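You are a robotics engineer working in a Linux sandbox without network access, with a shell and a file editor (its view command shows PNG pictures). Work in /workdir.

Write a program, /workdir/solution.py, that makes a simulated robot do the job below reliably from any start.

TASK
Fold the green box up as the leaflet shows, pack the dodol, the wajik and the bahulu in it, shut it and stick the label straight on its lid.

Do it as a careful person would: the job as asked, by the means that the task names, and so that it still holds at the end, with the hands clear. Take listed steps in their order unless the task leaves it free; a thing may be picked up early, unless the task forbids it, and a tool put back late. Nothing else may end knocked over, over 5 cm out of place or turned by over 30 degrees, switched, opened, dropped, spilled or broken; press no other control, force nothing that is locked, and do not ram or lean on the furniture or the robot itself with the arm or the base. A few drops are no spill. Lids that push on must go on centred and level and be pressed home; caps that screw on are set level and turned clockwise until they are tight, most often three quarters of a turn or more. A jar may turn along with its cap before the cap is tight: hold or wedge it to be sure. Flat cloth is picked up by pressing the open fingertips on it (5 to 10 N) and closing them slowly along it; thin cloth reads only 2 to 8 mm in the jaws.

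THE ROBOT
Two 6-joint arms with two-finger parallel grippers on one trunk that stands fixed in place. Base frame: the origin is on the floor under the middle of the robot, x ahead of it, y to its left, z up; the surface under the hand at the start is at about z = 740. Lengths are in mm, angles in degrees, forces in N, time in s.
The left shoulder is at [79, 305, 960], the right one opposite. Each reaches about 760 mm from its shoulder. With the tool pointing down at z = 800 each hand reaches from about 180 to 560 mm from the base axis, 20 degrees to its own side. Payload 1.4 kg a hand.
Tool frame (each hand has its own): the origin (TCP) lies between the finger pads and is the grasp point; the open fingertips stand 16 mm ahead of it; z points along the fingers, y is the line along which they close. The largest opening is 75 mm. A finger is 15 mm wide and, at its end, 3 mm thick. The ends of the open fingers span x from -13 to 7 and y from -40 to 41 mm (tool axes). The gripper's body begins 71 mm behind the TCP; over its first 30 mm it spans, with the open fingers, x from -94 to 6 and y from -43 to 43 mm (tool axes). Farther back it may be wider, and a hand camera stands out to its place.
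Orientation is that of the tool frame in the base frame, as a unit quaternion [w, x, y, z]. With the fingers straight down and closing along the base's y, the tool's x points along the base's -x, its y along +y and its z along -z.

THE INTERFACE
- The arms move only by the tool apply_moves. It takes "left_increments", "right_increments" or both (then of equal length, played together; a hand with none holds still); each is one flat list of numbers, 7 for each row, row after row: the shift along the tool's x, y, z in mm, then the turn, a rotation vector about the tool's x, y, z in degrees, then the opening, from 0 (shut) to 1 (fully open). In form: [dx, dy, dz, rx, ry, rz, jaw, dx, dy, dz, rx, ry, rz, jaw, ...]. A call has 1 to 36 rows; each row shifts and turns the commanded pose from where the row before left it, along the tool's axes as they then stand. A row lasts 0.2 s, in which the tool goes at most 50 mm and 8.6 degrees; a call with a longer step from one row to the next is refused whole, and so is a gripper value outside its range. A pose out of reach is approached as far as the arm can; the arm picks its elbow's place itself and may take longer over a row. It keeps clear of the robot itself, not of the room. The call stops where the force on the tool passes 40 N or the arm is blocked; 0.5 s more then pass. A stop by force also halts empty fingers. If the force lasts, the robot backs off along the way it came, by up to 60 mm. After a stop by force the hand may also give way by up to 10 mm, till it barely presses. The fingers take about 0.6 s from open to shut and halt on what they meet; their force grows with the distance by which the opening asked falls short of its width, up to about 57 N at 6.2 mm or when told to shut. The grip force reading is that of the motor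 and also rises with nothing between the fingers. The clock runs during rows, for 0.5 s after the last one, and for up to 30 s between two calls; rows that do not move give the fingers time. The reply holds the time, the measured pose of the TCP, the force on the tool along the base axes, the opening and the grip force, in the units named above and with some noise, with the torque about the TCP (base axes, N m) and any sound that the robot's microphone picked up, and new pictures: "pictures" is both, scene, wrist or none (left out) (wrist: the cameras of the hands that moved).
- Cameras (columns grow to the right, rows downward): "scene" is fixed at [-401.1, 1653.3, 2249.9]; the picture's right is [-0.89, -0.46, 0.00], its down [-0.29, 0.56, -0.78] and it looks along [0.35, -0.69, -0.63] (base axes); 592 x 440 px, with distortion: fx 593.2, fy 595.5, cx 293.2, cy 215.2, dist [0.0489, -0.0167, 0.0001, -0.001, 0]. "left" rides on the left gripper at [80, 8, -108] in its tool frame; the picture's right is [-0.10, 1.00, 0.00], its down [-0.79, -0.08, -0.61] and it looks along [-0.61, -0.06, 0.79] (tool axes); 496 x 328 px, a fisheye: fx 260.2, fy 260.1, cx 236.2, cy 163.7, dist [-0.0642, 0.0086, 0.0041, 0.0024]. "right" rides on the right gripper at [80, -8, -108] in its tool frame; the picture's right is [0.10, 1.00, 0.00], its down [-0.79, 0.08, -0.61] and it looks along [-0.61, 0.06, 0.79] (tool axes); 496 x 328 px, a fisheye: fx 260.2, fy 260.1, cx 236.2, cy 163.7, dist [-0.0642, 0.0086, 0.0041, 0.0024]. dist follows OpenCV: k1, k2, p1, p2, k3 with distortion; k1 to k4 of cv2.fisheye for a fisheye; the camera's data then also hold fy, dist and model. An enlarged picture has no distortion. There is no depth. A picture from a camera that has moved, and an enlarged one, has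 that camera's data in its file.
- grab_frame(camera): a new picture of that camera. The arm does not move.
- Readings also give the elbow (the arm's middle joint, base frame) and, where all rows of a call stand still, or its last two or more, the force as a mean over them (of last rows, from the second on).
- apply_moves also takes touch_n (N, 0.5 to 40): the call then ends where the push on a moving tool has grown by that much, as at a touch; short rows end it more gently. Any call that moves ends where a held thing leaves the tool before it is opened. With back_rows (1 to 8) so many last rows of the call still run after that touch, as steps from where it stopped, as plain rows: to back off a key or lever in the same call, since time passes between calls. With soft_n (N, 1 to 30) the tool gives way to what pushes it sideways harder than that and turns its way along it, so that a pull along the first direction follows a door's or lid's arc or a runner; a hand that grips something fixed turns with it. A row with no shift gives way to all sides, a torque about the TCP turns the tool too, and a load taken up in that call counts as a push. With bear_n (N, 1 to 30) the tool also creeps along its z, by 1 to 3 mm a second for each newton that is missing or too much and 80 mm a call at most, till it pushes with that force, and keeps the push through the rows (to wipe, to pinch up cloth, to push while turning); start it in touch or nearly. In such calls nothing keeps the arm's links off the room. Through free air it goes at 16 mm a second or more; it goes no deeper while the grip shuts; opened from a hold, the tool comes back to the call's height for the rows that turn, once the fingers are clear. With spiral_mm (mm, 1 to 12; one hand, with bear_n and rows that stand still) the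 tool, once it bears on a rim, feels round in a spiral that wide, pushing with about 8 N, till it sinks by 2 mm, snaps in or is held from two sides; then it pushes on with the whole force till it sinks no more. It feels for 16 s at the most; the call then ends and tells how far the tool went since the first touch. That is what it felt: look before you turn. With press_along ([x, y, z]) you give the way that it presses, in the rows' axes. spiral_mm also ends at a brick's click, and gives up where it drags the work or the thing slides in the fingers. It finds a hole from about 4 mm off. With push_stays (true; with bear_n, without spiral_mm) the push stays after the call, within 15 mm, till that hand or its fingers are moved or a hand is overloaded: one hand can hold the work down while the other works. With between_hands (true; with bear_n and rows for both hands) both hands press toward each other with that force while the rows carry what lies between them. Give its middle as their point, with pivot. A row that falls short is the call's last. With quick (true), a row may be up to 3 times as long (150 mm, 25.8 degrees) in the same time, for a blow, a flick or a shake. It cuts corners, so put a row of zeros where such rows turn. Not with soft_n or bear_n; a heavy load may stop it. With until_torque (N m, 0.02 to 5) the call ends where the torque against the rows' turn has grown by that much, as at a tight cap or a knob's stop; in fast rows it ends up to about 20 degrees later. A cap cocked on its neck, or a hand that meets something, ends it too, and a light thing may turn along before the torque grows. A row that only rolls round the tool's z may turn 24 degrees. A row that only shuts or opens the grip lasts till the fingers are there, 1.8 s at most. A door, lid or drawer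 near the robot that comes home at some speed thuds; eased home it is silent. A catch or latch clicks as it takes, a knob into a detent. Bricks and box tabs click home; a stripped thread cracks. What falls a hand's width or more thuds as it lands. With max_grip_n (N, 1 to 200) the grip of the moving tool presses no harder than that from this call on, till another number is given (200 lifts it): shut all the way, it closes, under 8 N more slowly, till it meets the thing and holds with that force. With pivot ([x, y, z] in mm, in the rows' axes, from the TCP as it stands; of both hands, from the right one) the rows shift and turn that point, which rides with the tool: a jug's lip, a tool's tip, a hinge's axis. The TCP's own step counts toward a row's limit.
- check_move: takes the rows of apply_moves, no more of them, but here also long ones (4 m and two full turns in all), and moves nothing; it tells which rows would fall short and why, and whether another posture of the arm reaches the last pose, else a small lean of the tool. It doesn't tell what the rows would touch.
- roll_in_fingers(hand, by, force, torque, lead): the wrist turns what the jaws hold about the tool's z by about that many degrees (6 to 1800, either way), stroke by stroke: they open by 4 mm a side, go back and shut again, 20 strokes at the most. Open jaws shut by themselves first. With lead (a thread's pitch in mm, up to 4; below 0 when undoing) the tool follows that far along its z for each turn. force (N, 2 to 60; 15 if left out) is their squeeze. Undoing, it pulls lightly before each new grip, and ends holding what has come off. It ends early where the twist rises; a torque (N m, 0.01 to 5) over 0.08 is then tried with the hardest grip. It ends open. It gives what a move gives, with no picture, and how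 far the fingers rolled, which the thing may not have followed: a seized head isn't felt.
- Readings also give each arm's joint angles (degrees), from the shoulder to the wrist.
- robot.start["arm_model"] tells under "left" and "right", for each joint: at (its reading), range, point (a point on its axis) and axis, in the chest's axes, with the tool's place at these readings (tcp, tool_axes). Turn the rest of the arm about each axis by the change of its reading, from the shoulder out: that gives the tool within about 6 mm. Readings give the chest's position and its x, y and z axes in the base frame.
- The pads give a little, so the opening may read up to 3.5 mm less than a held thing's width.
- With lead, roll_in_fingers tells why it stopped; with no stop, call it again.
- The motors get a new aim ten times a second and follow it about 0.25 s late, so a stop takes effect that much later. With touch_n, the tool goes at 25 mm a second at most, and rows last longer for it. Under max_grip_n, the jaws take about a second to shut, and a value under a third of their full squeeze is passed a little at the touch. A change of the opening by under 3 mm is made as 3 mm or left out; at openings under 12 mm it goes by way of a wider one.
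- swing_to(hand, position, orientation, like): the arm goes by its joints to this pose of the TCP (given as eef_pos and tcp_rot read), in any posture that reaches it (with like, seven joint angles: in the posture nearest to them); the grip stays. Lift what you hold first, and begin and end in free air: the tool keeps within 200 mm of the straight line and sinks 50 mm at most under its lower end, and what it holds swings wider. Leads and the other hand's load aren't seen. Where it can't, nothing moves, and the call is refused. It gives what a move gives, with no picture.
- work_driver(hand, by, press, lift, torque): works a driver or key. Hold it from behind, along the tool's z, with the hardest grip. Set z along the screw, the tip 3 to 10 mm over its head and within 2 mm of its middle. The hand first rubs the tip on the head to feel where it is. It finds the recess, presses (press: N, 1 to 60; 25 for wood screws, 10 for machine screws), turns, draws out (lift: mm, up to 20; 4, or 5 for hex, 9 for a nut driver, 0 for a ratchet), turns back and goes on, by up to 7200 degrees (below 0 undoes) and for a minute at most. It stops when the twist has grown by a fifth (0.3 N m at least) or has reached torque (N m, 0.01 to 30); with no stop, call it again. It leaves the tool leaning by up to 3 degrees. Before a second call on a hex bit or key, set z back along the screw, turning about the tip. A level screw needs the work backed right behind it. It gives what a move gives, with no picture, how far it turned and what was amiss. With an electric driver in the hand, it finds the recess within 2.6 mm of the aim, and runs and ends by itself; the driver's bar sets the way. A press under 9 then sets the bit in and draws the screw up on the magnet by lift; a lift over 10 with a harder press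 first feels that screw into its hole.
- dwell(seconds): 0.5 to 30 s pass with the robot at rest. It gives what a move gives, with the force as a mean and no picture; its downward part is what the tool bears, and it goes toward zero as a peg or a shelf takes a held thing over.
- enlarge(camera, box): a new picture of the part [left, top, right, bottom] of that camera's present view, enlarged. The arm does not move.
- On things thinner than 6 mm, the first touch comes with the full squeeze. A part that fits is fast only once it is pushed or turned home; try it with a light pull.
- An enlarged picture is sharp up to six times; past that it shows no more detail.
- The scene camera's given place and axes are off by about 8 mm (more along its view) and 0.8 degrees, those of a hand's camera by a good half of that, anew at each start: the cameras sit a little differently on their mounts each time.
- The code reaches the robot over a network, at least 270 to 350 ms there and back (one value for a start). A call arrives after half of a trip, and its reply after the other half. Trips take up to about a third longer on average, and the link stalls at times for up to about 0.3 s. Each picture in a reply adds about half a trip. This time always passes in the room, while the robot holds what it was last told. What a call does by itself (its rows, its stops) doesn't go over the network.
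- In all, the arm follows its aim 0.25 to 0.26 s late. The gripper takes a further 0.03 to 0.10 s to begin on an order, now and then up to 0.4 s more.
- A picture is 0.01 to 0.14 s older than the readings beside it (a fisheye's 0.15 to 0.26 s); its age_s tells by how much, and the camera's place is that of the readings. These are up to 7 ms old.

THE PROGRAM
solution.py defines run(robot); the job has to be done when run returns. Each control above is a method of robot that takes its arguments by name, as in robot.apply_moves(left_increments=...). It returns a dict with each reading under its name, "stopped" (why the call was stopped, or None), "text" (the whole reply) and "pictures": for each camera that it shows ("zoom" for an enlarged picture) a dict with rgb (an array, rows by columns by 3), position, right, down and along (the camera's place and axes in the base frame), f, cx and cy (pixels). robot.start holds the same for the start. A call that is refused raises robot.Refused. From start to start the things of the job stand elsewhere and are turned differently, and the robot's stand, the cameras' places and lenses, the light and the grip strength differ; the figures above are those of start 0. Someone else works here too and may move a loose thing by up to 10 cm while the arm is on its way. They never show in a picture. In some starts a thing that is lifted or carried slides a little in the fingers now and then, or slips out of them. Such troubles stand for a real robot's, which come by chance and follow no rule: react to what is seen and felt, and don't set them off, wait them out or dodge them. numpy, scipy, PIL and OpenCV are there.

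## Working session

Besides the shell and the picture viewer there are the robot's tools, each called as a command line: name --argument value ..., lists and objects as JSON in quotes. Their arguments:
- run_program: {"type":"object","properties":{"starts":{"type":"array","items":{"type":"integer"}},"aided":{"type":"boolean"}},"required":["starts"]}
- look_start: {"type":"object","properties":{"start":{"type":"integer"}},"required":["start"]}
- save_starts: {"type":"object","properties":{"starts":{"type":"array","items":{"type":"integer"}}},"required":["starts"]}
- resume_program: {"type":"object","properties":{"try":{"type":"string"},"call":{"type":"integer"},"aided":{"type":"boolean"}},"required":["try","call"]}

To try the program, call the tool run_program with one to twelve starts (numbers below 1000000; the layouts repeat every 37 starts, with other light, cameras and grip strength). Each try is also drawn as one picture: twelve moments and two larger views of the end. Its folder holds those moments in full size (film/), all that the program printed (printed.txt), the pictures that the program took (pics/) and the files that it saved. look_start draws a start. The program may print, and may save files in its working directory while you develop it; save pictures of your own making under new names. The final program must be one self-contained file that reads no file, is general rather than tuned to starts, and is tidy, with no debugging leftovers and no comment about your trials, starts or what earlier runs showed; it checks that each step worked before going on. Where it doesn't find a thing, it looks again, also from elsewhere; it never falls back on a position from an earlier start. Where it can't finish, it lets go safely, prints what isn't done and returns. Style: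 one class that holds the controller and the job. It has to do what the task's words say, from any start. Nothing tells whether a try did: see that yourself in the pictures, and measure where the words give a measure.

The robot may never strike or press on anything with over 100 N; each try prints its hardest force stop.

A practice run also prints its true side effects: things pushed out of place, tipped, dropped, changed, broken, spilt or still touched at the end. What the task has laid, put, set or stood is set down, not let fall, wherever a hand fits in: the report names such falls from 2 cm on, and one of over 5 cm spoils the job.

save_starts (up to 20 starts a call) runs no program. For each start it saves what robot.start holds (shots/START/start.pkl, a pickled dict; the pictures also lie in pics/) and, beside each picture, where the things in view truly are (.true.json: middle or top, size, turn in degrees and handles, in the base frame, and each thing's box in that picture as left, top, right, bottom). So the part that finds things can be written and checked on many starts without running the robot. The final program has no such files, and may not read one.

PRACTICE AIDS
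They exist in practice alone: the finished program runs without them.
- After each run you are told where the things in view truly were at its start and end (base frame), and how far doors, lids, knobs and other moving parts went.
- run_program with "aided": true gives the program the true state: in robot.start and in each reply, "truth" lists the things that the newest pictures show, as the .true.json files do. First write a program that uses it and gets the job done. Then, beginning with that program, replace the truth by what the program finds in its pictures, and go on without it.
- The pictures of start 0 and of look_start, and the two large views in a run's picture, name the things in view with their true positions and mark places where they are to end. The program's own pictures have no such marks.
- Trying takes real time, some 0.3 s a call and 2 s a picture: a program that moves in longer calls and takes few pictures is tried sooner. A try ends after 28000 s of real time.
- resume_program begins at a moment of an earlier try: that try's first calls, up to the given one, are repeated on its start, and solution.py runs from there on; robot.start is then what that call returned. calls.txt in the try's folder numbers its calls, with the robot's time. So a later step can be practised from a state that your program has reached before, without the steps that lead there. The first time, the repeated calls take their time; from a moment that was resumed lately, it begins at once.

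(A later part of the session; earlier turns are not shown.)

```bash
cd /workdir; cat sim/sim.py
```

```text
"""My own rough stand-in for the robot, for catching logic errors. Units inside MuJoCo: m."""
import glob, json, pickle, os, sys, time
import mujoco as mj
exec(''.join(open(f).read() for f in sorted(glob.glob('/workdir/src/[0-2]*.py'))))
from scipy.spatial import ConvexHull
def S(v): return ' '.join('%.6g' % x for x in np.ravel(v))
def PQ(M): q = Rotation.from_matrix(M[:3, :3]).as_quat(); return f'pos="{S(M[:3, 3] / 1e3)}" quat="{S(q[[3, 0, 1, 2]])}"'
def cube(lo, hi): return np.array([(x, y, z) for x in (lo[0], hi[0]) for y in (lo[1], hi[1]) for z in (lo[2], hi[2])], float)
def prism(o, z0, z1): return np.array([(*p, z) for p in o for z in (z0, z1)], float)
TN = lambda n: 'green box ' + {'front': 'front wall', 'back': 'back wall', 'tuck': 'tuck flap'}.get(n, n.replace('inner', 'inner wall').replace('outer', 'outer wall').replace('top', 'wall top').replace('wing', 'lid wing'))
exec(open('/workdir/sim/par.py').read())
class Refused(Exception): pass
class Robot:
    Refused = Refused
    def __init__(s, start):
        n = start % 37; s.rng = R = np.random.default_rng(start)
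        s.st0 = st = pickle.load(open(f'/workdir/shots/{n}/start.pkl', 'rb')); s.P = P = Packer(SimpleNamespace(start=st))
        T = {t['name']: t for f in glob.glob(f'/workdir/shots/{n}/pics/*.true.json') for t in json.load(open(f))['things']}
        s.meshes, s.polys, s.warned = [], [], {}
        def geom(body, name, V, rgb, mu=.5, mass=None, ct=(1, 1), extra=''):
            V = np.array(V, float); H = ConvexHull(V); k = len(s.meshes); s.meshes.append(f'<mesh name="m{k}" vertex="{S(V[H.vertices] / 1e3)}"/>')
            if rgb is not None:
                for eq in np.unique(H.equations.round(4), axis=0):
                    F = V[abs(V @ eq[:3] + eq[3]) < .06]; c = F.mean(0); u = unit(F[0] - c); F = F[np.argsort(np.arctan2((F - c) @ np.cross(eq[:3], u), (F - c) @ u))]
                    s.polys.append((body, F, eq[:3], np.array(rgb, float)))
            lo, hi = V.min(0), V.max(0); isbox = abs(H.volume - np.prod(hi - lo)) < 1e-3 * H.volume
            shape = f'type="box" pos="{S((lo + hi) / 2e3)}" size="{S((hi - lo) / 2e3)}"' if isbox else f'type="mesh" mesh="m{k}"'
            return f'<geom name="{name}#{k}" {shape} friction="{mu} .005 .0001" mass="{mass if mass is not None else H.volume * 1e-9 * CARD_DENSITY}" contype="{ct[0]}" conaffinity="{ct[1]}" {extra}/>'
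        X_ = '<geom name="table#" type="plane" pos="0 0 .74" size="2 2 .1" friction=".55 .005 .0001" contype="1" conaffinity="7"/>'
        s.polys.append(('world', cube((120, -900, 740), (1000, 900, 740))[[0, 2, 6, 4]], Z, np.array((165, 165, 170.))))
        X_ += geom('world', 'plate', cube(PLATE[0], PLATE[1]), (45, 45, 50), ct=(1, 7))
        lab = T.get('label', dict(centre=[400, -380, 815], yaw=-90)); s.label0 = L = planar(*lab['centre'][:2], lab['yaw'], 815)
        s.feeder = F = L @ shift(FEEDER_OFF)
        for V, rgb in FEEDER: X_ += geom('world', 'feeder', carry(F, V), rgb, ct=(1, 7))
        s.leaflet = LF = planar(*LEAFLETS.get(n, (720, 0, 0)))
        for V, rgb in LEAFLET: X_ += geom('world', 'leaflet', carry(LF, V), rgb, ct=(1, 7))
        s.err, act, eq = {}, '', ''
        for h in HANDS:
            a = P.arms[h]; s.err[h] = e = R.normal(0, 1, 24) * np.r_[[2.2] * 6, .5, .5, .5, 10, 10, 3, .3, .3, .3, 3, 2.5, 5, [0] * 6] + ARM_MEAN
            X_ += f'<body {PQ(P.base(a, e))}>'
            for i in range(6):
                X_ += f'<body name="{h}{i}" gravcomp="1"><inertial pos="{S(a.points[min(i + 1, 5)] / 1e3)}" mass="{(.3, .6, .6, .3, .2, .5)[i]}" diaginertia=".002 .002 .002"/><joint name="{h}{i}" pos="{S(a.points[i] / 1e3)}" axis="{S(a.axes[i])}" damping="{(6, 6, 5, .7, .7, .6)[i]}" armature="{(.03, .03, .03, .005, .005, .005)[i]}" frictionloss="{DEAD_BAND[i] / SOFTNESS[i] * R.uniform(.8, 1.25)}" solimpfriction=".99 .999 .001"/>'
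                act += f'<position name="{h}{i}" joint="{h}{i}" kp="{np.degrees(1 / (SOFTNESS[i] * R.uniform(.96, 1.04) + GIVE[i]))}"/>'
            X_ += f'<body name="{h}" {PQ(a.tool)} gravcomp="1">'; D = (38, 38, 42); c = (2, 1 + 4)
            X_ += geom(h, h + ' palm', cube((-94, -43, -108), (6, 43, -86)), D, mass=.1, ct=c) + geom(h, h + ' motor', prism([(-44 + 28.5 * cos(k), 28.5 * sin(k)) for k in range(0, 360, 45)], -211, -108), D, mass=.1, ct=c)
            X_ += geom(h, h + ' camera', cube((74, 8 * SIDE[h] - 11, -147), (97, 8 * SIDE[h] + 11, -125)), None, mass=.02, ct=c) + geom(h, h + ' stalk', cube((-20, -4, -146), (80, 4, -138)), None, mass=.02, ct=c)
            for sg in (1, -1):
                b = f'{h}f{sg}'; m = np.array((1, sg, 1))
                X_ += f'<body name="{b}" gravcomp="1"><joint name="{b}" type="slide" axis="0 {sg} 0" range="-.001 .0375" damping="60" armature=".5"/>'
                lv = lambda z, x, t: [(u, v, z) for u in (x, 6.3) for v in (.3, t)]
                X_ += geom(b, h + ' finger', np.array(lv(0, -7, 2.7) + lv(-28, -28, 7)) * m, D, MU_FINGER, .02, c, 'priority="1" solimp=".99 .999 .0005"') + geom(b, h + ' finger', np.array(lv(-28, -28, 7) + lv(-74, -62, 24.5)) * m, D, MU_FINGER, .02, c, 'priority="1" solimp=".99 .999 .0005"')
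                if sg == 1: X_ += geom(b, h + ' finger', cube((-2, -34, -88), (8.4, 24, -81.7)), D, MU_FINGER, .005, c, 'priority="1" solimp=".99 .999 .0005"')
                X_ += geom(b, h + ' pad', np.array([(u, v, z) for z, x in ((-.5, -6.5), (-PAD, -6.5 - .7 * PAD)) for u in (x, 6) for v in (0, 1)]) * m, None, MU_PAD, .005, c, 'priority="2" condim="4" solimp=".99 .999 .0005"') + '</body>'
            X_ += '</body>' * 8; eq += f'<joint joint1="{h}f1" joint2="{h}f-1" solref=".004 1" solimp=".99 .999 .001"/>'
            act += f'<position name="{h}jaw" joint="{h}f1" kp="36000" forcerange="-80 80"/>'
        G = (38, 98, 62)
        def panel(name):
            p = P.panels[name]; o = p.outline; x = f'<body name="{name}">' if p.parent else f'<body name="floor" {PQ(planar(*T["green box"]["centre"][:2], T["green box"]["yaw"]))}><freejoint/>'
            if p.parent:
                x += f'<joint name="{name}" pos="{S(p.hinge / 1e3)}" axis="{S(p.axis)}" range="{-2 if name == "lid" else LIMITS[0]} {178 if name == "tuck" else LIMITS[1]}" damping=".002" armature="2e-5" stiffness=".1" solreflimit=".004 1"/>'
            if name == 'front': parts = [cube((-97, -117.3, 0), (-11, -54.1, 3)), cube((11, -117.3, 0), (97, -54.1, 3)), cube((-11, -107, 0), (11, -54.1, 3))]
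            elif name == 'floor': parts = [cube((-89, -54.1, 0), (89, 54.1, 3))] + [cube((min(u * a, u * b), c, 0), (max(u * a, u * b), e, 3)) for u in (1, -1) for a, b, c, e in ((94, 98.3, -54.1, 54.1), (89, 94, -54.1, -39.5), (89, 94, -17, 17), (89, 94, 39.5, 54.1))]
            elif 'inner' in name: parts = [prism(np.clip(o, -INNER_END, INNER_END), 0, 3)] + [cube((min(INNER_END * p.way[0], 232 * p.way[0]), y, 0), (max(INNER_END * p.way[0], 232 * p.way[0]), y + 20, 3)) for y in (-38.5, 18.5)]
            else: parts = [prism(o, 0, 3)]
            x += ''.join(geom(name, name, V, G, MU_CARD, ct=(4, 7)) for V in parts)
            if name == 'floor':
                for sx in (1, -1):
                    for sy in (1, -1): s.polys.append((name, np.c_[np.array(SLOT[:4]) * (sx, sy), [3.05] * 4], Z, np.array((110, 112, 115.))))
            if 'inner' in name:
                for sy in (1, -1): s.polys += [(name, np.array([(x_ * p.way[0], y * sy, z) for x_, y in ((INNER_END, 18.5), (232, 18.5), (232, 38.5), (INNER_END, 38.5))]), Z * np.sign(z - 1), np.array(G, float)) for z in (0, 3)]
            return x + ''.join(panel(k) for k, v in P.panels.items() if v.parent == name) + '</body>'
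        X_ += panel('floor')
        for i, (k, rgb, m) in enumerate((('dodol', (70, 42, 28), .08), ('wajik', (205, 165, 60), .07), ('bahulu', (150, 35, 45), .02))):
            t = T.get(k, dict(centre=[300 + 110 * i, 480], yaw=40 * i))
            X_ += f'<body name="{k}" {PQ(planar(*t["centre"][:2], t["yaw"], 749.1))}><freejoint/>' + geom(k, k, cube((-23, -42.5, -9), (23, 42.5, 9)), rgb, .6, m, (4, 7)) + '</body>'
            s.polys.append((k, cube((-17, -19, 9.1), (17, 19, 9.1))[[0, 2, 6, 4]], Z, np.array((215, 212, 200.))))
        X_ += f'<body name="label" gravcomp="1" {PQ(L)}><freejoint/><inertial pos="0 0 0" mass=".002" diaginertia="1e-5 1e-5 1e-5"/>' + geom('label', 'label', cube((-30, -40, 0.1), (30, 40, .7)), (225, 220, 205), .8, .002, (0, 0)) + '</body>'
        eq += ''
        for h in HANDS: eq += f'<connect name="{h} tab" body1="{h} inner" body2="floor" anchor="0 0 0" active="false" solref=".005 1"/>'
        s.m = m = mj.MjModel.from_xml_string(f'<mujoco><compiler angle="degree" autolimits="true"/><option timestep=".002" integrator="implicitfast" cone="elliptic" impratio="{IMPRATIO}" noslip_iterations="4"><flag multiccd="enable"/></option><default><geom solref=".005 1" solimp=".95 .99 .001"/></default><asset>{"".join(s.meshes)}</asset><worldbody>{X_}</worldbody><equality>{eq}</equality><actuator>{act}</actuator></mujoco>')
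        s.d = d = mj.MjData(m); s.ja = {h: np.array([m.joint(f'{h}{i}').qposadr[0] for i in range(6)]) for h in HANDS}
        s.cn = list(P.panels)[1:]; s.cj = np.array([m.joint(k).id for k in s.cn]); s.ca = m.jnt_qposadr[s.cj]
        s.clen = np.array([P.panels[k].length for k in s.cn]) * R.uniform(.8, 1.25); s.rest = np.zeros(len(s.cn)); s.peak = np.zeros(len(s.cn))
        s.cmd, s.aim, s.jaw, s.grip, s.jawnow, s.hist, s.sounds, s.frames = {}, {}, dict.fromkeys(HANDS, 1.), dict.fromkeys(HANDS, 57.), dict.fromkeys(HANDS, 1.), [], [], []
        for h in HANDS:
            s.cmd[h] = P.read_pose(h) @ shift(0, 0, -TIP); s.aim[h] = q = P.joints(h); d.qpos[s.ja[h]] = np.radians(q - P.arms[h].at + s.offset(h, q))
            for sg in (1, -1): d.joint(f'{h}f{sg}').qpos = .0375
        s.rays = {}; s.gname = [m.geom(i).name.split('#')[0] for i in range(m.ngeom)]; s.pinch = {}; s.cpu = time.process_time(); s.calls = 0; s.hooks = []
        s.idle(.5); s.start = dict(s.reply(HANDS), arm_model=st['arm_model']); s.start['pictures']['scene'] = st['pictures']['scene']
    def __getstate__(s): return {k: v for k, v in s.__dict__.items() if k not in ('P', 'rays', 'frames')}
    def __setstate__(s, v): s.__dict__.update(v); s.P = Packer(SimpleNamespace(start=s.st0)); s.rays = {}; s.frames = []; s.cpu = time.process_time()
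    def offset(s, h, q): return s.err[h][:6] + s.err[h][18:] * s.P.torques(s.P.arms[h], q)
    def q(s, h): q = np.degrees(s.d.qpos[s.ja[h]]) + s.P.arms[h].at; i = s.m.actuator(h + '0').id; return q - s.offset(h, q - s.err[h][:6]) + GIVE * s.d.actuator_force[i:i + 6]
    def B(s, name): b = s.d.body(name); return pose(b.xmat.reshape(3, 3), b.xpos * 1e3)
    def warn(s, k, v=0):
        if v >= s.warned.get(k, -1) * 1.5 + .5 or k not in s.warned: s.warned[k] = v; print(f'   SIM t={s.d.time:.1f} call {s.calls}: {k} {v:.1f}', file=s.log if hasattr(s, 'log') else sys.stdout)
    def force(s, h):
        F = np.zeros(3); f = np.zeros(6)
        for i, c in enumerate(s.d.contact):
            a, b = (s.gname[g] for g in c.geom); pa, pb = (x.split()[0] == h and x.split()[-1] in ('finger', 'pad', 'palm', 'motor', 'camera', 'stalk') for x in (a, b))
            if pa == pb: continue
            mj.mj_contactForce(s.m, s.d, i, f); F += c.frame.reshape(3, 3).T @ f[:3] * (1 if pb else -1); own, oth = (b, a) if pb else (a, b)
            if f[0] > .2 and (own.split()[-1] not in ('finger', 'pad') or oth in ('plate', 'feeder', 'leaflet')): s.warn(f'{own} touches {oth}', f[0])
        return F
    def felt(s, h):
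        i = s.m.actuator(h + '0').id; M, pts, ax = s.P.chain(s.P.arms[h], s.q(h)); J = np.c_[np.cross(ax, M[:3, 3] - pts) / 1e3, ax]
        return -np.linalg.solve(J, s.d.actuator_force[i:i + 6] - s.m.dof_damping[s.ja[h]] * s.d.qvel[s.ja[h]])[:3]
    def tick(s):
        m, d = s.m, s.d; s.hist = (s.hist + [dict(s.aim)])[-9:]
        for h in HANDS:
            q = s.hist[0][h]; i = m.actuator(h + '0').id; d.ctrl[i:i + 6] = np.radians(q - s.P.arms[h].at + s.offset(h, q))
            s.jawnow[h] += np.clip(s.jaw[h] - s.jawnow[h], -1, 1).clip(*np.array((-1, 1)) * .02 / (.6 if s.grip[h] > 50 else 1)); w = d.joint(h + 'f1').qpos[0]
            d.ctrl[i + 6] = max(s.jawnow[h] * .0375 - (.0032 if s.jawnow[h] < .005 else 0), w - 2 * s.grip[h] / 36000 - .0001); s.jawnow[h] = max(s.jawnow[h], w / .0375 - .1) if w > .0035 else s.jawnow[h]
        crease(s, np.degrees(d.qpos[s.ca]), .02); extras(s)
        mj.mj_step(m, d, 10)
    def idle(s, t):
        for _ in range(int(t / .02 + .5)): s.tick()
    def lag(s): t = time.process_time() - s.cpu; s.calls += 1; s.idle(.16 + min(t, 2)); [f(s) for f in s.hooks]
    def apply_moves(s, left_increments=None, right_increments=None, max_grip_n=None, pictures=None, touch_n=None, quick=False):
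        rows = {h: np.reshape(r, (-1, 7)) for h, r in zip(HANDS, (left_increments, right_increments)) if r is not None}; s.lag(); stopped = None; more = {}
        for h, r in rows.items():
            if len(r) > 36 or norm(r[:, :3]).max() > 50 * (1 + 2 * quick) or norm(r[:, 3:6]).max() > 8.6 * (1 + 2 * quick) or r[:, 6].min() < 0 or r[:, 6].max() > 1: raise Refused('bad rows')
            if max_grip_n: s.grip[h] = min(max_grip_n, 57)
        F0 = {h: s.felt(h) for h in rows}
        for i in range(len(r)):
            a0, a1 = dict(s.aim), {}
            for h, r in rows.items():
                s.cmd[h] = s.cmd[h] @ motion(r[i, [3, 4, 5, 0, 1, 2]]); a1[h], spare = s.P.solve(s.P.arms[h], s.cmd[h] @ shift(0, 0, TIP)); s.jaw[h] = r[i, 6]
                if spare < -3: s.warn(h + ' out of reach', -spare)
            for h in rows:
                c = s.P.balls(h, a1[h], s.jaw[h] * 75); o = OTHER[h]; c2 = s.P.balls(o, a1.get(o, s.aim[o]), s.jaw[o] * 75); rad = r2 = s.P.radii
                g = (box_distance(c, *PLATE) - rad).min(), (norm(c[:, None] - c2) - rad[:, None] - r2).min()
                if g[0] < 16: s.warn(h + ' near plate', 16 - g[0])
                if g[1] < 22: s.warn('arms near', 22 - g[1])
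            n = 10 if not touch_n else max(10, int(max(norm(r[i, :3]) for r in rows.values()) * 2))
            for k in range(n):
                for h in rows: s.aim[h] = a0[h] + (a1[h] - a0[h]) * (k + 1) / n
                s.tick()
            T = {h: s.force(h) for h in rows}; F = {h: s.felt(h) for h in rows}
            for h in rows:
                if norm(F[h]) > 33: s.warn(f'{h} row {i} felt {F[h].round()} true {T[h].round()}') if norm(F[h] - T[h]) > 12 or norm(F[h]) > 40 else 0
            if any(norm(F[h]) > 40 or (touch_n and norm(F[h] - F0[h]) > touch_n) for h in rows):
                stopped = 'force'
                for h in rows: s.aim[h] = s.q(h); s.cmd[h] = s.P.chain(s.P.arms[h], s.aim[h])[0] @ shift(0, 0, -TIP)
                break
        s.idle(.66); return s.reply(list(rows) if pictures in ('wrist', 'both') else (), stopped)
    def dwell(s, seconds): s.lag(); s.idle(seconds); return s.reply(())
    def grab_frame(s, camera): s.lag(); r = s.reply([camera]); s.idle(.3); s.cpu = time.process_time(); return r
    def swing_to(s, **k): raise Refused('no')
    def reply(s, cams, stopped=None):
        r = {'stopped': stopped, 't': round(s.d.time, 1), 'chest position': [0, 0, 960.], 'pictures': {}, 'text': ''}
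        for h in HANDS:
            M = s.P.chain(s.P.arms[h], s.q(h))[0]; q = Rotation.from_matrix(M[:3, :3]).as_quat(); w = s.d.joint(h + 'f1').qpos[0] * 2e3; w = max(w, 2.) if sum(s.gname[g] == h + ' pad' and s.gname[o] in s.cn for c in s.d.contact for g, o in (c.geom, c.geom[::-1])) > 1 else w
            r.update({h + '_eef_pos': carry(M, (0, 0, -TIP)).round(1).tolist(), h + '_tcp_rot': q[[3, 0, 1, 2]].round(3).tolist(), h + '_wrist_force': (s.felt(h) + s.rng.normal(0, .3, 3)).round(1).tolist(), h + '_grip_width': round(max(w, 0), 1), h + '_gripper_force': abs(s.d.actuator(h + 'jaw').force[0]) / 2})
            if h in cams:
                c = dict(s.st0['pictures'][h]); E = M @ s.P.arms[h].mount; c.update(position=E[:3, 3], right=E[:3, 0], down=E[:3, 1], along=E[:3, 2])
                c['rgb'] = s.render(s.B(h) @ s.P.arms[h].mount @ motion(s.err[h][12:18]), c, h); r['pictures'][h] = c
        if s.sounds: r['sound'] = ', '.join(s.sounds); s.sounds = []
        r['truth'] = [dict(name=TN(k), now=v) for k, v in zip(s.cn, np.degrees(s.d.qpos[s.ca]))]
        for k in ('floor', 'dodol', 'wajik', 'bahulu', 'label'):
            M = s.B(k); r['truth'].append(dict(name='green box' if k == 'floor' else k, centre=(M[:3, 3] + Z * 1.5 * (k == 'floor')).tolist(), yaw=heading(M), tilt=round(np.degrees(np.arccos(min(1, M[2, 2]))))))
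        if getattr(s, 'film', False): s.frames.append((s.calls, s.d.qpos.copy()))
        s.cpu = time.process_time(); return r
    def render(s, E, cam, key, size=(496, 328), over=2):
        w, h = size[0] * over, size[1] * over
        if key not in s.rays:
            uv = (np.stack(np.meshgrid(np.arange(w), np.arange(h)), -1) + .5) / over - .5; p = (uv - (cam['cx'], cam['cy'])) / (cam['f'], cam.get('fy', cam['f'])); r = norm(p) + 1e-9
            if cam.get('model') == 'fisheye':
                t = np.linspace(0, 1.6, 400); k = cam['dist']; t = np.interp(r, t * (1 + t**2 * (k[0] + t**2 * (k[1] + t**2 * (k[2] + t**2 * k[3])))), t)
            else: t = np.arctan(r)
            s.rays[key] = np.dstack([p * (np.sin(t) / r)[..., None], np.cos(t)]).astype(np.float32)
        rays = s.rays[key]; img = np.full((h, w, 3), 90, np.uint8); zb = np.full((h, w), 1e9, np.float32); Ei = inv(E); Ms = {}
        for body, F, n, rgb in s.polys:
            if body not in Ms: Ms[body] = s.B(body)
            M = Ei @ Ms[body]; V = F @ M[:3, :3].T + M[:3, 3]; nc = M[:3, :3] @ n; dd = nc @ V[0]
            if dd >= 0 or V[:, 2].max() < 5: continue
            V2 = np.roll(V, -1, 0); x0, y0, x1, y1 = 0, 0, w, h
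            if V[:, 2].min() > 5:
                px = (project(cam, V + (V2 - V) * np.linspace(0, 1, 7)[:, None, None]).reshape(-1, 2) + .5) * over
                (x0, y0), (x1, y1) = np.clip(px.min(0) - 4, 0, (w, h)).astype(int), np.clip(px.max(0) + 5, 0, (w, h)).astype(int)
                if x1 <= x0 or y1 <= y0: continue
            N = np.cross(V, V2); N *= np.sign(N @ V.mean(0))[:, None]; D = rays[y0:y1, x0:x1] @ np.c_[nc, N.T].astype(np.float32)
            t = np.float32(dd) / np.minimum(D[..., 0], -1e-6); ok = t < zb[y0:y1, x0:x1]
            for k in range(1, D.shape[2]): ok &= D[..., k] >= 0
            nw = Ms[body][:3, :3] @ n; zb[y0:y1, x0:x1][ok] = t[ok]; img[y0:y1, x0:x1][ok] = np.clip(rgb * (.62 + .3 * max(0, nw @ unit((.3, .2, .9))) + .12 * abs(nw @ unit((-.6, .7, .2)))), 0, 255)
        img = cv2.resize(img, size, interpolation=cv2.INTER_AREA).astype(np.float32)
        return np.clip(cv2.GaussianBlur(img, (0, 0), .6) + s.rng.normal(0, 2, img.shape), 0, 255).astype(np.uint8)
    def snap(s, frm=(-120, 420, 330), size=(420, 320), f=480):
        c = s.B('floor')[:3, 3] + (0, 0, 60); al = unit(-np.array(frm, float)); rt = unit(np.cross(al, Z))
        return s.render(pose(np.c_[rt, np.cross(al, rt), al], c + frm), dict(f=f, cx=size[0] / 2, cy=size[1] / 2), ('s', size, f), size, 1)
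```

```bash
cd /workdir; ./cl.sh runs/035_start13/out.txt 0 200 220 | head -90; echo; cat ex/dev.py
```

```text
import os, pickle, re, time, traceback
np.set_printoptions(precision=1, suppress=True, linewidth=220)
START = int(re.findall(r'start(\d+)', os.getcwd() + 'start0')[0])
OUT = open('out.txt', 'w', buffering=1)
def short(k): return ''.join(w[0] for w in k.split()) if ' ' in k else k
def say(*a): __import__('builtins').print(*a, file=OUT)
class Spy:
    def __init__(s, robot):
        s.r, s.start, s.n, s.truth, s.Refused = robot, robot.start, 0, {}, robot.Refused
        s.note(robot.start)
    def note(s, r):
        s.fresh = {t['name']: t for t in r.get('truth', [])}; s.truth.update(s.fresh); vars(s).setdefault('lately', set()).update(s.fresh)
        for k, v in r.items():
            if ('sound' in k or 'heard' in k or 'micro' in k): say('   SOUND', k, v)
            if 'out of reach' in k: say('   STOPPED', k, v)
        for l in r.get('text', '').split('\n'):
            if re.search('click|thud|sound|hear|microph|crack', l): say('   TEXT', l[:200]); s.clicks = vars(s).get('clicks', 0) + ('click' in l)
        if r.get('stopped'): say('   STOPPED', r['stopped'])
        return r
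    def __getattr__(s, k):
        f = getattr(s.r, k)
        def g(**kw): s.n += 1; return s.note(f(**kw))
        return g
class Dev(Packer):
    def __init__(s, robot):
        s.views = []; super().__init__(Spy(robot))
    def now(s, n): return s.robot.truth.get('green box ' + {'front': 'front wall', 'back': 'back wall', 'tuck': 'tuck flap'}.get(n, n.replace('inner', 'inner wall').replace('outer', 'outer wall').replace('top', 'wall top').replace('wing', 'lid wing')), {}).get('now', 0.0)
    def cheat(s):
        for n in list(s.panels)[1:]: s.angles[n] = s.now(n)
    def state(s, tag, *hs):
        o = f"[{s.robot.n}] {tag} t={s.reply['t']}"
        B = s.box
        for h in hs:
            M = s.where(h); o += f" | {h[0]} tip{carry(inv(B), M[:3, 3])} err{(M[:3, 3] - s.arms[h].goal[:3, 3]) @ B[:3, :3]} F{s.reply[h + '_wrist_force'] @ B[:3, :3]} w{s.width(h)} g{s.reply.get(h + '_gripper_force', 0):.0f}"
        tr = s.robot.fresh.values()
        say(o, *[f"B{t['centre'][0]:.0f},{t['centre'][1]:.0f},{t['centre'][2]:.0f},{t['yaw']:.0f},{t['tilt']}" for t in tr if t['name'] == 'green box'],
            *[''.join(w[0] for w in t['name'].split()[2:]) + '=%.1f' % t['now'] for t in sorted(tr, key=lambda t: t['name']) if 'now' in t and abs(t['now']) > .5])
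    def look(s, h, view=None, guesses=({},)):
        view = view or s.shoot(h); t = time.time(); n = len(s.box_places)
        a0, u0, b0 = dict(s.angles), dict(s.unsure), s.box_places[-1:]; f = super().look(h, view, guesses)
        s.views.append(dict(h=h, n=s.robot.n, reply={k: v for k, v in s.reply.items() if k not in ('pictures', 'text')}, camera=view.camera, q=view.q, truth=dict(s.robot.truth), angles=a0, unsure=u0, guesses=guesses, learnt={k: s.arms[k].learnt for k in HANDS}, box=b0, balls=view.balls, fit=f and dict(eye=f.eye, normal=f.normal, pull=f.pull), place=len(s.box_places) - 1))
        say(f"  look {h} [{s.robot.n}]", 'NONE' if f is None else f"hits {f.hits} {f.share:.2f} misfit {s.looks[-1].misfit:.0f} place {s.box_places[-1]} {'NEW' * (len(s.box_places) > n)} " + ' '.join(f'{short(k)}={v:.0f}({s.now(k):.0f})~{f.doubt[k]:.1f}' for k, v in f.angles.items() if abs(v - s.now(k)) > 3 or k in guesses[0]), f'{time.time() - t:.1f}s')
        return f
    def dump(s):
        pickle.dump(dict(views=s.views, start={k: v for k, v in s.robot.start.items()}, learnt={h: s.arms[h].learnt for h in HANDS}), open('log.pkl', 'wb'))
def run(robot):
    p = Dev(robot)
    try: experiment(p)
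    except Exception: say(traceback.format_exc())
    p.dump()
def _begin(s, job):
    g = job.step.goals[job.index, 0]
    say(f"=== {job.step.title} by {job.hand} t={s.reply['t']} cost {job.cost:.0f} along {g[:3, 2] * 10} box {s.box_places[-1]}", 'to %s' % np.r_[job.way[-1, :2, 3], heading(job.way[-1])] if hasattr(job, 'way') else ''); Packer.begin(s, job)
def _play(s, job, phase, scale=1.0, **o):
    Packer.play(s, job, phase, scale, **o); s.state(f'{phase} x{scale:.2f}', job.hand, *([job.holder.hand] if job.holder else []))
Dev.begin, Dev.play = _begin, _play
def _recover(s, e): say('SNAG', e); Packer.recover(s, e)
Dev.recover = _recover
def print(*a): passsed: -e expression #1, char 6: invalid usage of line address 0
```

```bash
cd /workdir; cat cl.sh; ./cl.sh runs/035_start13/out.txt 1 200 220 | head -70; echo ------; ./cl.sh runs/036_start13/out.txt 1 60 200
```

```text
#!/bin/bash
# cl.sh file from to : compact log (first hand only)
sed -n "${2:-1},${3:-9999}p" $1 | sed 's/; the commanded.*//; s/ (hand on something outside)//; s/stopped in //; s/ | [lr] tip[^|]*g[0-9]* B/ B/2; s/\(| [lr] tip[^|]*\)| [lr] tip.* g[0-9]* /\1/; s/ rbe=.*//; s/  */ /g' | uniq -c | cut -c6-${4:-210}
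 1 variant left 0 [ 0. 0.7 -0.7]
 1 === roll left by left t=778.2 cost -71 along [ 3. 6.9 -6.5] box [ 464.7 -57.1 -102.2] 
 1  look left [236] hits 147 0.89 misfit 1 place [ 464.9 -57.3 -102. ] lbe=75(95)~1.0 0.1s
 1 [241] over tip[-96.6 34.8 49.5] z[ 28.8 68.1 -67.3] lag 12 F[-0.5 -0.3 1.3] w66.2 g0 B464,-62,-103 front=76.9 back=78.4 lo=82.0 lt=9.1 li=106.8
 1 [242] down tip[-75.2 40.7 49.3] z[ 0.9 70.5 -70.9] lag 68 F[ -2.7 -10.1 14.7] w42.1 g8 B468,-63,-104 front=76.9 back=78.4 lo=94.3 lt=5.0 li=114.1
 1 [243] squeeze tip[-91.1 48.2 49.8] z[ 0.5 73.8 -67.5] lag 42 F[-3.8 -4.7 10.8] w16.9 g42 B472,-63,-105 front=76.9 back=78.4 lo=90.4 lt=28.7 li=125.3
 1 [244] shut tip[-93.1 42. 41.2] z[ 0.2 72. -69.4] lag 28 F[-3. -5.2 9. ] w16.1 g39 B473,-63,-106 front=76.9 back=78.4 lo=90.3 lt=38.4 li=123.9
 1 [245] shut tip[-94.1 42.4 39.4] z[ -0.4 72.2 -69.2] lag 26 F[-2.3 -6.7 8. ] w14.0 g39 B474,-63,-106 front=76.9 back=78.4 lo=90.4 lt=43.2 li=123.9
 1 [246] shut tip[-95.3 43.1 39.5] z[ -0.2 72.2 -69.2] lag 27 F[-2.6 -3.7 5.7] w11.1 g41 B475,-63,-106 front=76.9 back=78.4 lo=90.4 lt=48.8 li=124.1
 1 [247] loose tip[-94.2 42.8 39.7] z[ 0.2 72.1 -69.3] lag 27 F[-2.4 -3.7 4.1] w14.6 g11 B475,-63,-106 front=76.9 back=78.4 lo=90.3 lt=44.3 li=122.6
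 1 [248] press tip[-92.9 49.1 19.3] z[ 1.1 73.4 -67.9] lag 131 F[-0.4 -4.2 22.2] w14.8 g12 B475,-63,-106 front=76.9 back=78.4 lo=90.3 lt=49.4 li=122.4
 1 [249] held tip[-93.7 49. 18.9] z[ 1. 73.3 -68. ] lag 130 F[ 2.5 -1. 20.3] w13.6 g1 B475,-63,-106 front=76.9 back=78.4 lo=90.3 lt=54.1 li=119.8
 1 [250] w9.6 tip[-96. 48.8 18.2] z[ 0.3 73.1 -68.2] lag 129 F[ 0.4 -3.8 20.1] w9.0 g17 B475,-63,-106 front=76.9 back=78.4 lo=90.4 lt=59.6 li=120.0
 1 [251] held tip[-96. 49.5 18.1] z[ -0. 73.4 -67.9] lag 129 F[ 0.9 -3.9 21.4] w9.0 g16 B475,-63,-106 front=76.9 back=78.4 lo=90.2 lt=64.8 li=115.0
 1  shove [-2.8 9.2 1.6 61.4 15.4 7.1] 1
 1 [252] SHOVE38 tip[-96.2 49.3 17.6] z[ -0.3 73.6 -67.7] lag 129 F[-0.2 -6.1 22.2] w9.2 g17 B475,-63,-106 front=76.9 back=78.4 lo=90.0 lt=67.9 li=112.0
 1 [253] loose tip[-94.5 40.8 21.3] z[ 0.4 70.9 -70.6] lag 11 F[ 0.1 2.7 -1.2] w13.2 g1 B475,-63,-106 front=76.9 back=78.4 lo=89.9 lt=62.3 li=113.3
 1 [254] press tip[-94.8 38. 14.9] z[ 0.3 70.3 -71.2] lag 121 F[ 0.4 -6.3 23.6] w13.2 g0 B475,-63,-106 front=76.9 back=78.4 lo=89.6 lt=69.8 li=106.4
 1 [255] held tip[-94.8 38.1 14.8] z[ 0.3 70.3 -71.2] lag 121 F[ 1.1 -6.3 25.1] w13.2 g0 B475,-63,-106 front=76.9 back=78.4 lo=89.6 lt=69.8 li=106.3
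 1  STOPPED row 2 (left hand): the held thing left the tool
 1 [257] w10.2 tip[-95.5 40.2 15.3] z[ 0.4 70.7 -70.7] lag 122 F[ 1.7 1.1 23.1] w8.5 g43 B477,-64,-106 front=76.9 back=78.4 lo=89.9 lt=69.7 li=110.4
 1 [258] held tip[-95.6 40.2 15.2] z[ 0.4 70.7 -70.7] lag 122 F[ 3. 1. 24.1] w8.5 g43 B477,-64,-106 front=76.9 back=78.4 lo=89.9 lt=69.9 li=110.2
 1  shove [-0.9 12.9 1.9 90.7 4.8 10.8] 1
 1  STOPPED row 4 (left hand): the arm was blocked
 1 [259] SHOVE46 tip[-95.5 39.2 17.1] z[ 0.3 71.3 -70.1] lag 4 F[-0.3 0.1 1.3] w8.5 g43 B477,-64,-106 front=76.9 back=78.4 lo=89.9 lt=70.1 li=110.0
 1 [260] loose tip[-93. 33.3 18.3] z[ 0.4 68.9 -72.5] lag 14 F[-0.3 0.2 -0.2] w12.2 g0 B475,-65,-105 front=76.9 back=78.4 lo=89.9 lt=63.3 li=113.3
 1 [261] press tip[-95.7 34.9 11.1] z[ 0.6 69.3 -72. ] lag 123 F[-0.8 -8.1 29.5] w12.0 g0 B474,-65,-105 front=76.9 back=78.4 lo=90.0 lt=70.0 li=107.2
 1 [262] held tip[-95.8 34.5 11. ] z[ 0.4 69.3 -72.1] lag 122 F[-0.6 -5.8 28. ] w12.2 g1 B474,-65,-105 front=76.9 back=78.4 lo=90.0 lt=69.5 li=107.6
 1 [263] w9.6 tip[-95.5 35.4 11.9] z[ 0.2 69.9 -71.5] lag 124 F[-1.9 -5.4 29.1] w10.2 g22 B475,-65,-105 front=76.9 back=78.4 lo=90.5 lt=68.7 li=109.5
 1 [264] held tip[-95. 36.8 12.7] z[ 0.2 70.5 -71. ] lag 125 F[-1.5 -5.8 26.9] w8.5 g49 B475,-66,-104 front=76.9 back=78.4 lo=90.3 lt=70.1 li=110.0
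 1  shove [-0.3 12.1 2.5 81.8 6.2 13.1] 2
 1  STOPPED row 1 (left hand): the held thing left the tool
 1 [265] SHOVE46 tip[-94.8 39.7 17.6] z[ 0.1 71.6 -69.9] lag 4 F[ 0.4 -0.5 6.5] w8.4 g49 B477,-67,-105 front=76.9 back=78.4 lo=90.2 lt=70.2 li=109.9
 1 [266] loose tip[-95.2 33.4 18. ] z[ 0.2 69.3 -72.1] lag 14 F[ 0.5 1.9 -1.5] w13.6 g1 B475,-66,-104 front=76.9 back=78.4 lo=89.8 lt=64.8 li=110.6
 1 [267] press tip[-95. 37.2 14.8] z[ 0.4 70.6 -70.8] lag 121 F[-0.9 -6.2 26. ] w13.6 g1 B475,-66,-104 front=76.9 back=78.4 lo=89.7 lt=69.9 li=105.9
 1 [268] held tip[-95.1 37.4 14.8] z[ 0.3 70.7 -70.8] lag 121 F[-0.1 -4.8 24.7] w13.6 g1 B475,-66,-104 front=76.9 back=78.4 lo=89.6 lt=70.0 li=105.8
 1  STOPPED row 5 (left hand): the held thing left the tool
 1 [270] w9.6 tip[-96.1 39.9 16. ] z[ -0.2 71.9 -69.5] lag 123 F[ 0.9 -2.7 21.2] w9.5 g2 B477,-67,-103 front=76.9 back=78.4 lo=89.9 lt=72.7 li=107.4
 1 [271] held tip[-96.2 39.9 15.5] z[ -0.2 71.9 -69.5] lag 122 F[ 1.2 -2.1 19.6] w9.5 g1 B477,-67,-103 front=76.9 back=78.4 lo=89.7 lt=77.8 li=102.4
 1  shove [ -0.9 17.3 3.4 121.2 12.3 18.1] 1
 1  SOUND heard click, click
 1  TEXT heard: click, click
 1  STOPPED row 3 (left hand): the force on the tool passed its limit at 44 N (the readings are from after the stop)
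 1 [272] SHOVE55 tip[-95.3 41.7 18.2] z[ 0.1 73.7 -67.6] lag 4 F[-2.2 -1.5 5.5] w9.7 g3 B480,-69,-103 front=76.9 back=78.4 lo=89.6 lt=81.3 li=99.1
 1 CLICKED
 1 [273] after tip[-95. 41.7 18.1] z[ 0.2 73.6 -67.7] lag 4 F[-1. -1.4 3.6] w9.7 g2 B480,-69,-103 front=76.9 back=78.4 lo=89.7 lt=81.3 li=99.1
 1 [274] leave tip[-95. 27.7 86.5] z[ -0.2 65.2 -75.9] lag 30 F[ 0.7 0.2 -2.1] w29.5 g0 B479,-66,-103 front=76.9 back=78.4 lo=89.6 lt=80.0 li=99.2
 1 [277] end tip[-94.9 28.4 87.3] z[ -0.1 65.4 -75.7] lag 29 F[ 0.7 -0.9 -0.8] w29.5 g0 B484,-59,-101 front=76.9 back=87.7 lo=89.6 lt=80.0 li=99.2
------
 1 steps 20 fold
 1 === roll left by left t=778.2 cost -73 along [ 3. 6.9 -6.5] box [ 464.7 -57.1 -102.2] 
 1  look left [236] hits 145 0.88 misfit 1 place [ 465. -57.2 -102. ] lbe=75(95)~1.0 0.1s
 1 [239] over t=793.2 | l tip[-97.2 35.5 49.7] err[-4.3 -2.3 -7.2] F[-0.3 -0.9 3.7] w66.2 g0 B464,-62,742,-103,0 lbe=87.3 lfe=87.2 liw=106.4 low=83.2 lwt=9.2
 1  STOPPED row 13 (left hand): the held thing left the tool
10  STOPPED row 2 (left hand): the held thing left the tool
 1 [252] down t=817.5 | l tip[-78.4 31.9 17. ] err[ 1.4 -5.8 -11.7] F[1.3 3.1 2.5] w41.0 g2 B471,-67,741,-101,0 lbe=89.9 lfe=89.9 liw=126.9 low=90.3 lwt=19.0
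 1 [254] squeeze t=821.2 | l tip[-88.7 32.4 19. ] err[ 6.3 -0.7 -0.7] F[2.2 4.4 1.4] w23.4 g46 B470,-67,742,-101,1 lbe=89.5 lfe=89.5 liw=122.6 low=90.0 lwt=40.2
 1 [256] f-3 t=825.1 | l tip[-91. 33. 17.1] err[ 3.9 -0.1 2.4] F[ 0.6 -3.2 10. ] w17.4 g45 B470,-67,741,-101,0 lbe=89.7 lfe=89.7 liw=124.1 low=90.3 lwt=44.9
 1 [257] f-3 t=828.3 | l tip[-94. 33.4 16.6] err[1. 0.2 1.8] F[-0.1 -2.2 10. ] w11.1 g49 B470,-67,741,-101,0 lbe=90.0 lfe=90.0 liw=124.8 low=90.5 lwt=51.3
 1 [258] f-3 t=831.7 | l tip[-94.5 33.2 16.1] err[0.5 0. 1.4] F[ 1.4 -1.3 10. ] w8.7 g56 B470,-67,741,-101,0 lbe=89.9 lfe=89.9 liw=123.9 low=90.5 lwt=55.4
 1 [259] press t=834.6 | l tip[-93.8 33.2 14.8] err[1.1 0. 0. ] F[ 2.5 -4.3 23.8] w11.3 g5 B470,-67,741,-101,0 lbe=89.9 lfe=89.9 liw=120.6 low=90.4 lwt=56.3
 1 [261] f-27 t=841.0 | l tip[-94.2 33. 14.5] err[ 0.7 -0.2 -0.3] F[ 1.7 -2.5 22.5] w10.8 g1 B470,-67,741,-101,0 lbe=89.9 lfe=89.9 liw=118.9 low=90.3 lwt=59.0
 1  STOPPED row 5 (left hand): the arm was blocked
 1 [263] f-27 t=845.2 | l tip[-94.5 32.9 11.9] err[ 1.4 -0.3 -2.9] F[-1.2 -5.2 26.7] w10.8 g1 B471,-67,741,-101,0 lbe=89.6 lfe=89.6 liw=113.6 low=90.1 lwt=66.2
 1  STOPPED row 4 (left hand): the arm was blocked
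 1 [265] f-27 t=848.7 | l tip[-92.9 34.6 13.1] err[ 4. 1.4 -1.7] F[ 1.1 -1.3 21.8] w10.8 g0 B471,-69,741,-102,0 lbe=89.5 lfe=89.5 liw=111.2 low=90.0 lwt=67.7
 1 [266] f-35 t=850.5 | l tip[-91.9 33.8 12.3] err[ 4.9 0.7 -2.5] F[ 0.6 -2.3 24.7] w11.3 g5 B471,-69,741,-102,0 lbe=90.6 lfe=90.6 liw=108.8 low=90.4 lwt=68.7
 1 [267] f-27 t=852.0 | l tip[-91.9 35.2 13.1] err[ 5.9 2. -1.7] F[-1.5 -5.4 24.5] w11.3 g6 B471,-69,741,-102,0 lbe=90.6 lfe=90.6 liw=108.8 low=90.5 lwt=68.7
 1  STOPPED row 4 (left hand): the arm was blocked
 1 [269] f-27 t=855.4 | l tip[-90.6 36.4 13.8] err[ 8. 3.3 -1. ] F[ 1. -1.6 22. ] w14.1 g2 B471,-70,741,-102,0 lbe=89.8 lfe=89.8 liw=107.0 low=89.9 lwt=69.5
 1  STOPPED row 5 (left hand): the arm was blocked
 1 [271] f-27 t=859.0 | l tip[-89.8 38.4 14.9] err[ 9.8 5.3 -0. ] F[ 2.2 1.6 18. ] w12.9 g0 B471,-71,741,-103,0 lbe=89.5 lfe=89.5 liw=108.0 low=89.8 lwt=69.6
 1 [272] f-35 t=860.9 | l tip[-89.9 38.4 14.9] err[ 9.7 5.2 -0. ] F[ 1.3 -0.5 19.5] w13.2 g1 B471,-71,741,-103,0 lbe=89.5 lfe=89.5 liw=107.9 low=89.7 lwt=69.8
 1 [273] f-27 t=862.4 | l tip[-90. 38.4 14.7] err[10.6 5.2 -0.3] F[ 1.6 -0.8 21.1] w13.4 g3 B471,-71,741,-103,0 lbe=89.5 lfe=89.5 liw=107.9 low=89.8 lwt=69.8
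 1 [274] f-35 t=864.5 | l tip[-90.1 37.3 13.9] err[10.4 4.2 -1.1] F[ 0.3 0.2 20.7] w13.4 g4 B471,-71,741,-103,0 lbe=89.5 lfe=89.5 liw=108.0 low=89.8 lwt=69.7
 1 [275] f-27 t=866.0 | l tip[-90.2 37.8 14. ] err[11.3 4.7 -1.2] F[-0.3 -2.2 23. ] w13.7 g4 B471,-71,741,-103,0 lbe=90.4 lfe=90.4 liw=108.4 low=90.1 lwt=69.3
 1  STOPPED row 5 (left hand): the arm was blocked
 1 [277] f-3 t=871.1 | l tip[-90.6 36.9 16. ] err[4.4 3.7 1.2] F[2.7 3.5 6.4] w8.5 g46 B472,-71,742,-103,0 lbe=89.5 lfe=89.5 liw=110.4 low=89.9 lwt=69.6
 1 [278] press t=874.0 | l tip[-90.6 33.1 11.9] err[ 4.4 -0.1 -2.8] F[ 0.9 -0.8 23.6] w12.0 g0 B472,-71,741,-103,0 lbe=89.5 lfe=89.5 liw=107.8 low=89.7 lwt=69.8
 1 [280] f-27 t=880.4 | l tip[-90.7 33. 11.8] err[ 4.3 -0.1 -2.9] F[ 1.9 -0.2 23.5] w11.9 g0 B472,-71,741,-103,0 lbe=89.5 lfe=89.5 liw=107.8 low=89.7 lwt=69.8
 1 [281] f-39 t=882.3 | l tip[-89.9 35.2 13.2] err[ 5.1 2.1 -1.5] F[ 2.4 -3.3 23.7] w11.8 g0 B472,-71,741,-103,0 lbe=89.4 lfe=89.4 liw=107.1 low=89.7 lwt=70.5
 1 [282] f-27 t=883.8 | l tip[-89.8 35.2 13.2] err[ 6.1 2. -1.6] F[ 0.2 -3.7 23.5] w12.0 g1 B472,-71,741,-103,0 lbe=89.5 lfe=89.5 liw=107.7 low=89.7 lwt=69.8
 1  STOPPED row 4 (left hand): the arm was blocked
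 1 [284] f-27 t=887.3 | l tip[-89.5 36.1 13.3] err[ 7.3 3. -1.5] F[-0.4 -2.9 22.8] w12.5 g2 B473,-71,741,-103,0 lbe=89.5 lfe=89.5 liw=107.9 low=89.8 lwt=69.7
 1  STOPPED row 5 (left hand): the arm was blocked
 1  STOPPED row 4 (left hand): the arm was blocked
 1  STOPPED row 8 (left hand): the arm was blocked
 1  STOPPED row 4 (left hand): the arm was blocked
 1  STOPPED row 8 (left hand): the arm was blocked
 1  STOPPED row 4 (left hand): the arm was blocked
 1  STOPPED row 8 (left hand): the arm was blocked
 1  STOPPED row 4 (left hand): the arm was blocked
 1  STOPPED row 8 (left hand): the arm was blocked
 1  STOPPED row 4 (left hand): the arm was blocked
 1  STOPPED row 8 (left hand): the arm was blocked
 1 [296] f-3 t=918.9 | l tip[-91.2 35.6 16.3] err[3.8 2.4 1.5] F[3. 3.9 5. ] w8.5 g56 B482,-73,741,-102,0 lbe=89.5 lfe=89.5 liw=111.2 low=89.9 lwt=68.8
 1 [297] press t=921.8 | l tip[-90.9 30.4 12. ] err[ 4.1 -2.8 -2.8] F[ 2.1 -1.5 22.4] w12.5 g0 B481,-73,741,-102,0 lbe=89.5 lfe=89.5 liw=108.0 low=89.8 lwt=69.7
 1 [299] f-27 t=928.1 | l tip[-90.9 30.2 11.9] err[ 4. -2.9 -2.9] F[ 2.2 0.2 20.7] w12.5 g0 B481,-73,741,-102,0 lbe=89.5 lfe=89.5 liw=107.9 low=89.7 lwt=69.7
 1 [300] f-39 t=930.0 | l tip[-90.2 32. 13.3] err[ 4.8 -1.1 -1.4] F[ 1. -2.6 21.8] w12.5 g0 B481,-73,741,-102,0 lbe=89.4 lfe=89.4 liw=107.3 low=89.7 lwt=70.4
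 1 [301] f-27 t=931.6 | l tip[-90.4 31.8 13. ] err[ 5.5 -1.3 -1.7] F[ 0.4 -1.9 22.4] w12.7 g1 B481,-73,741,-102,0 lbe=89.5 lfe=89.5 liw=107.8 low=89.7 lwt=69.8
```

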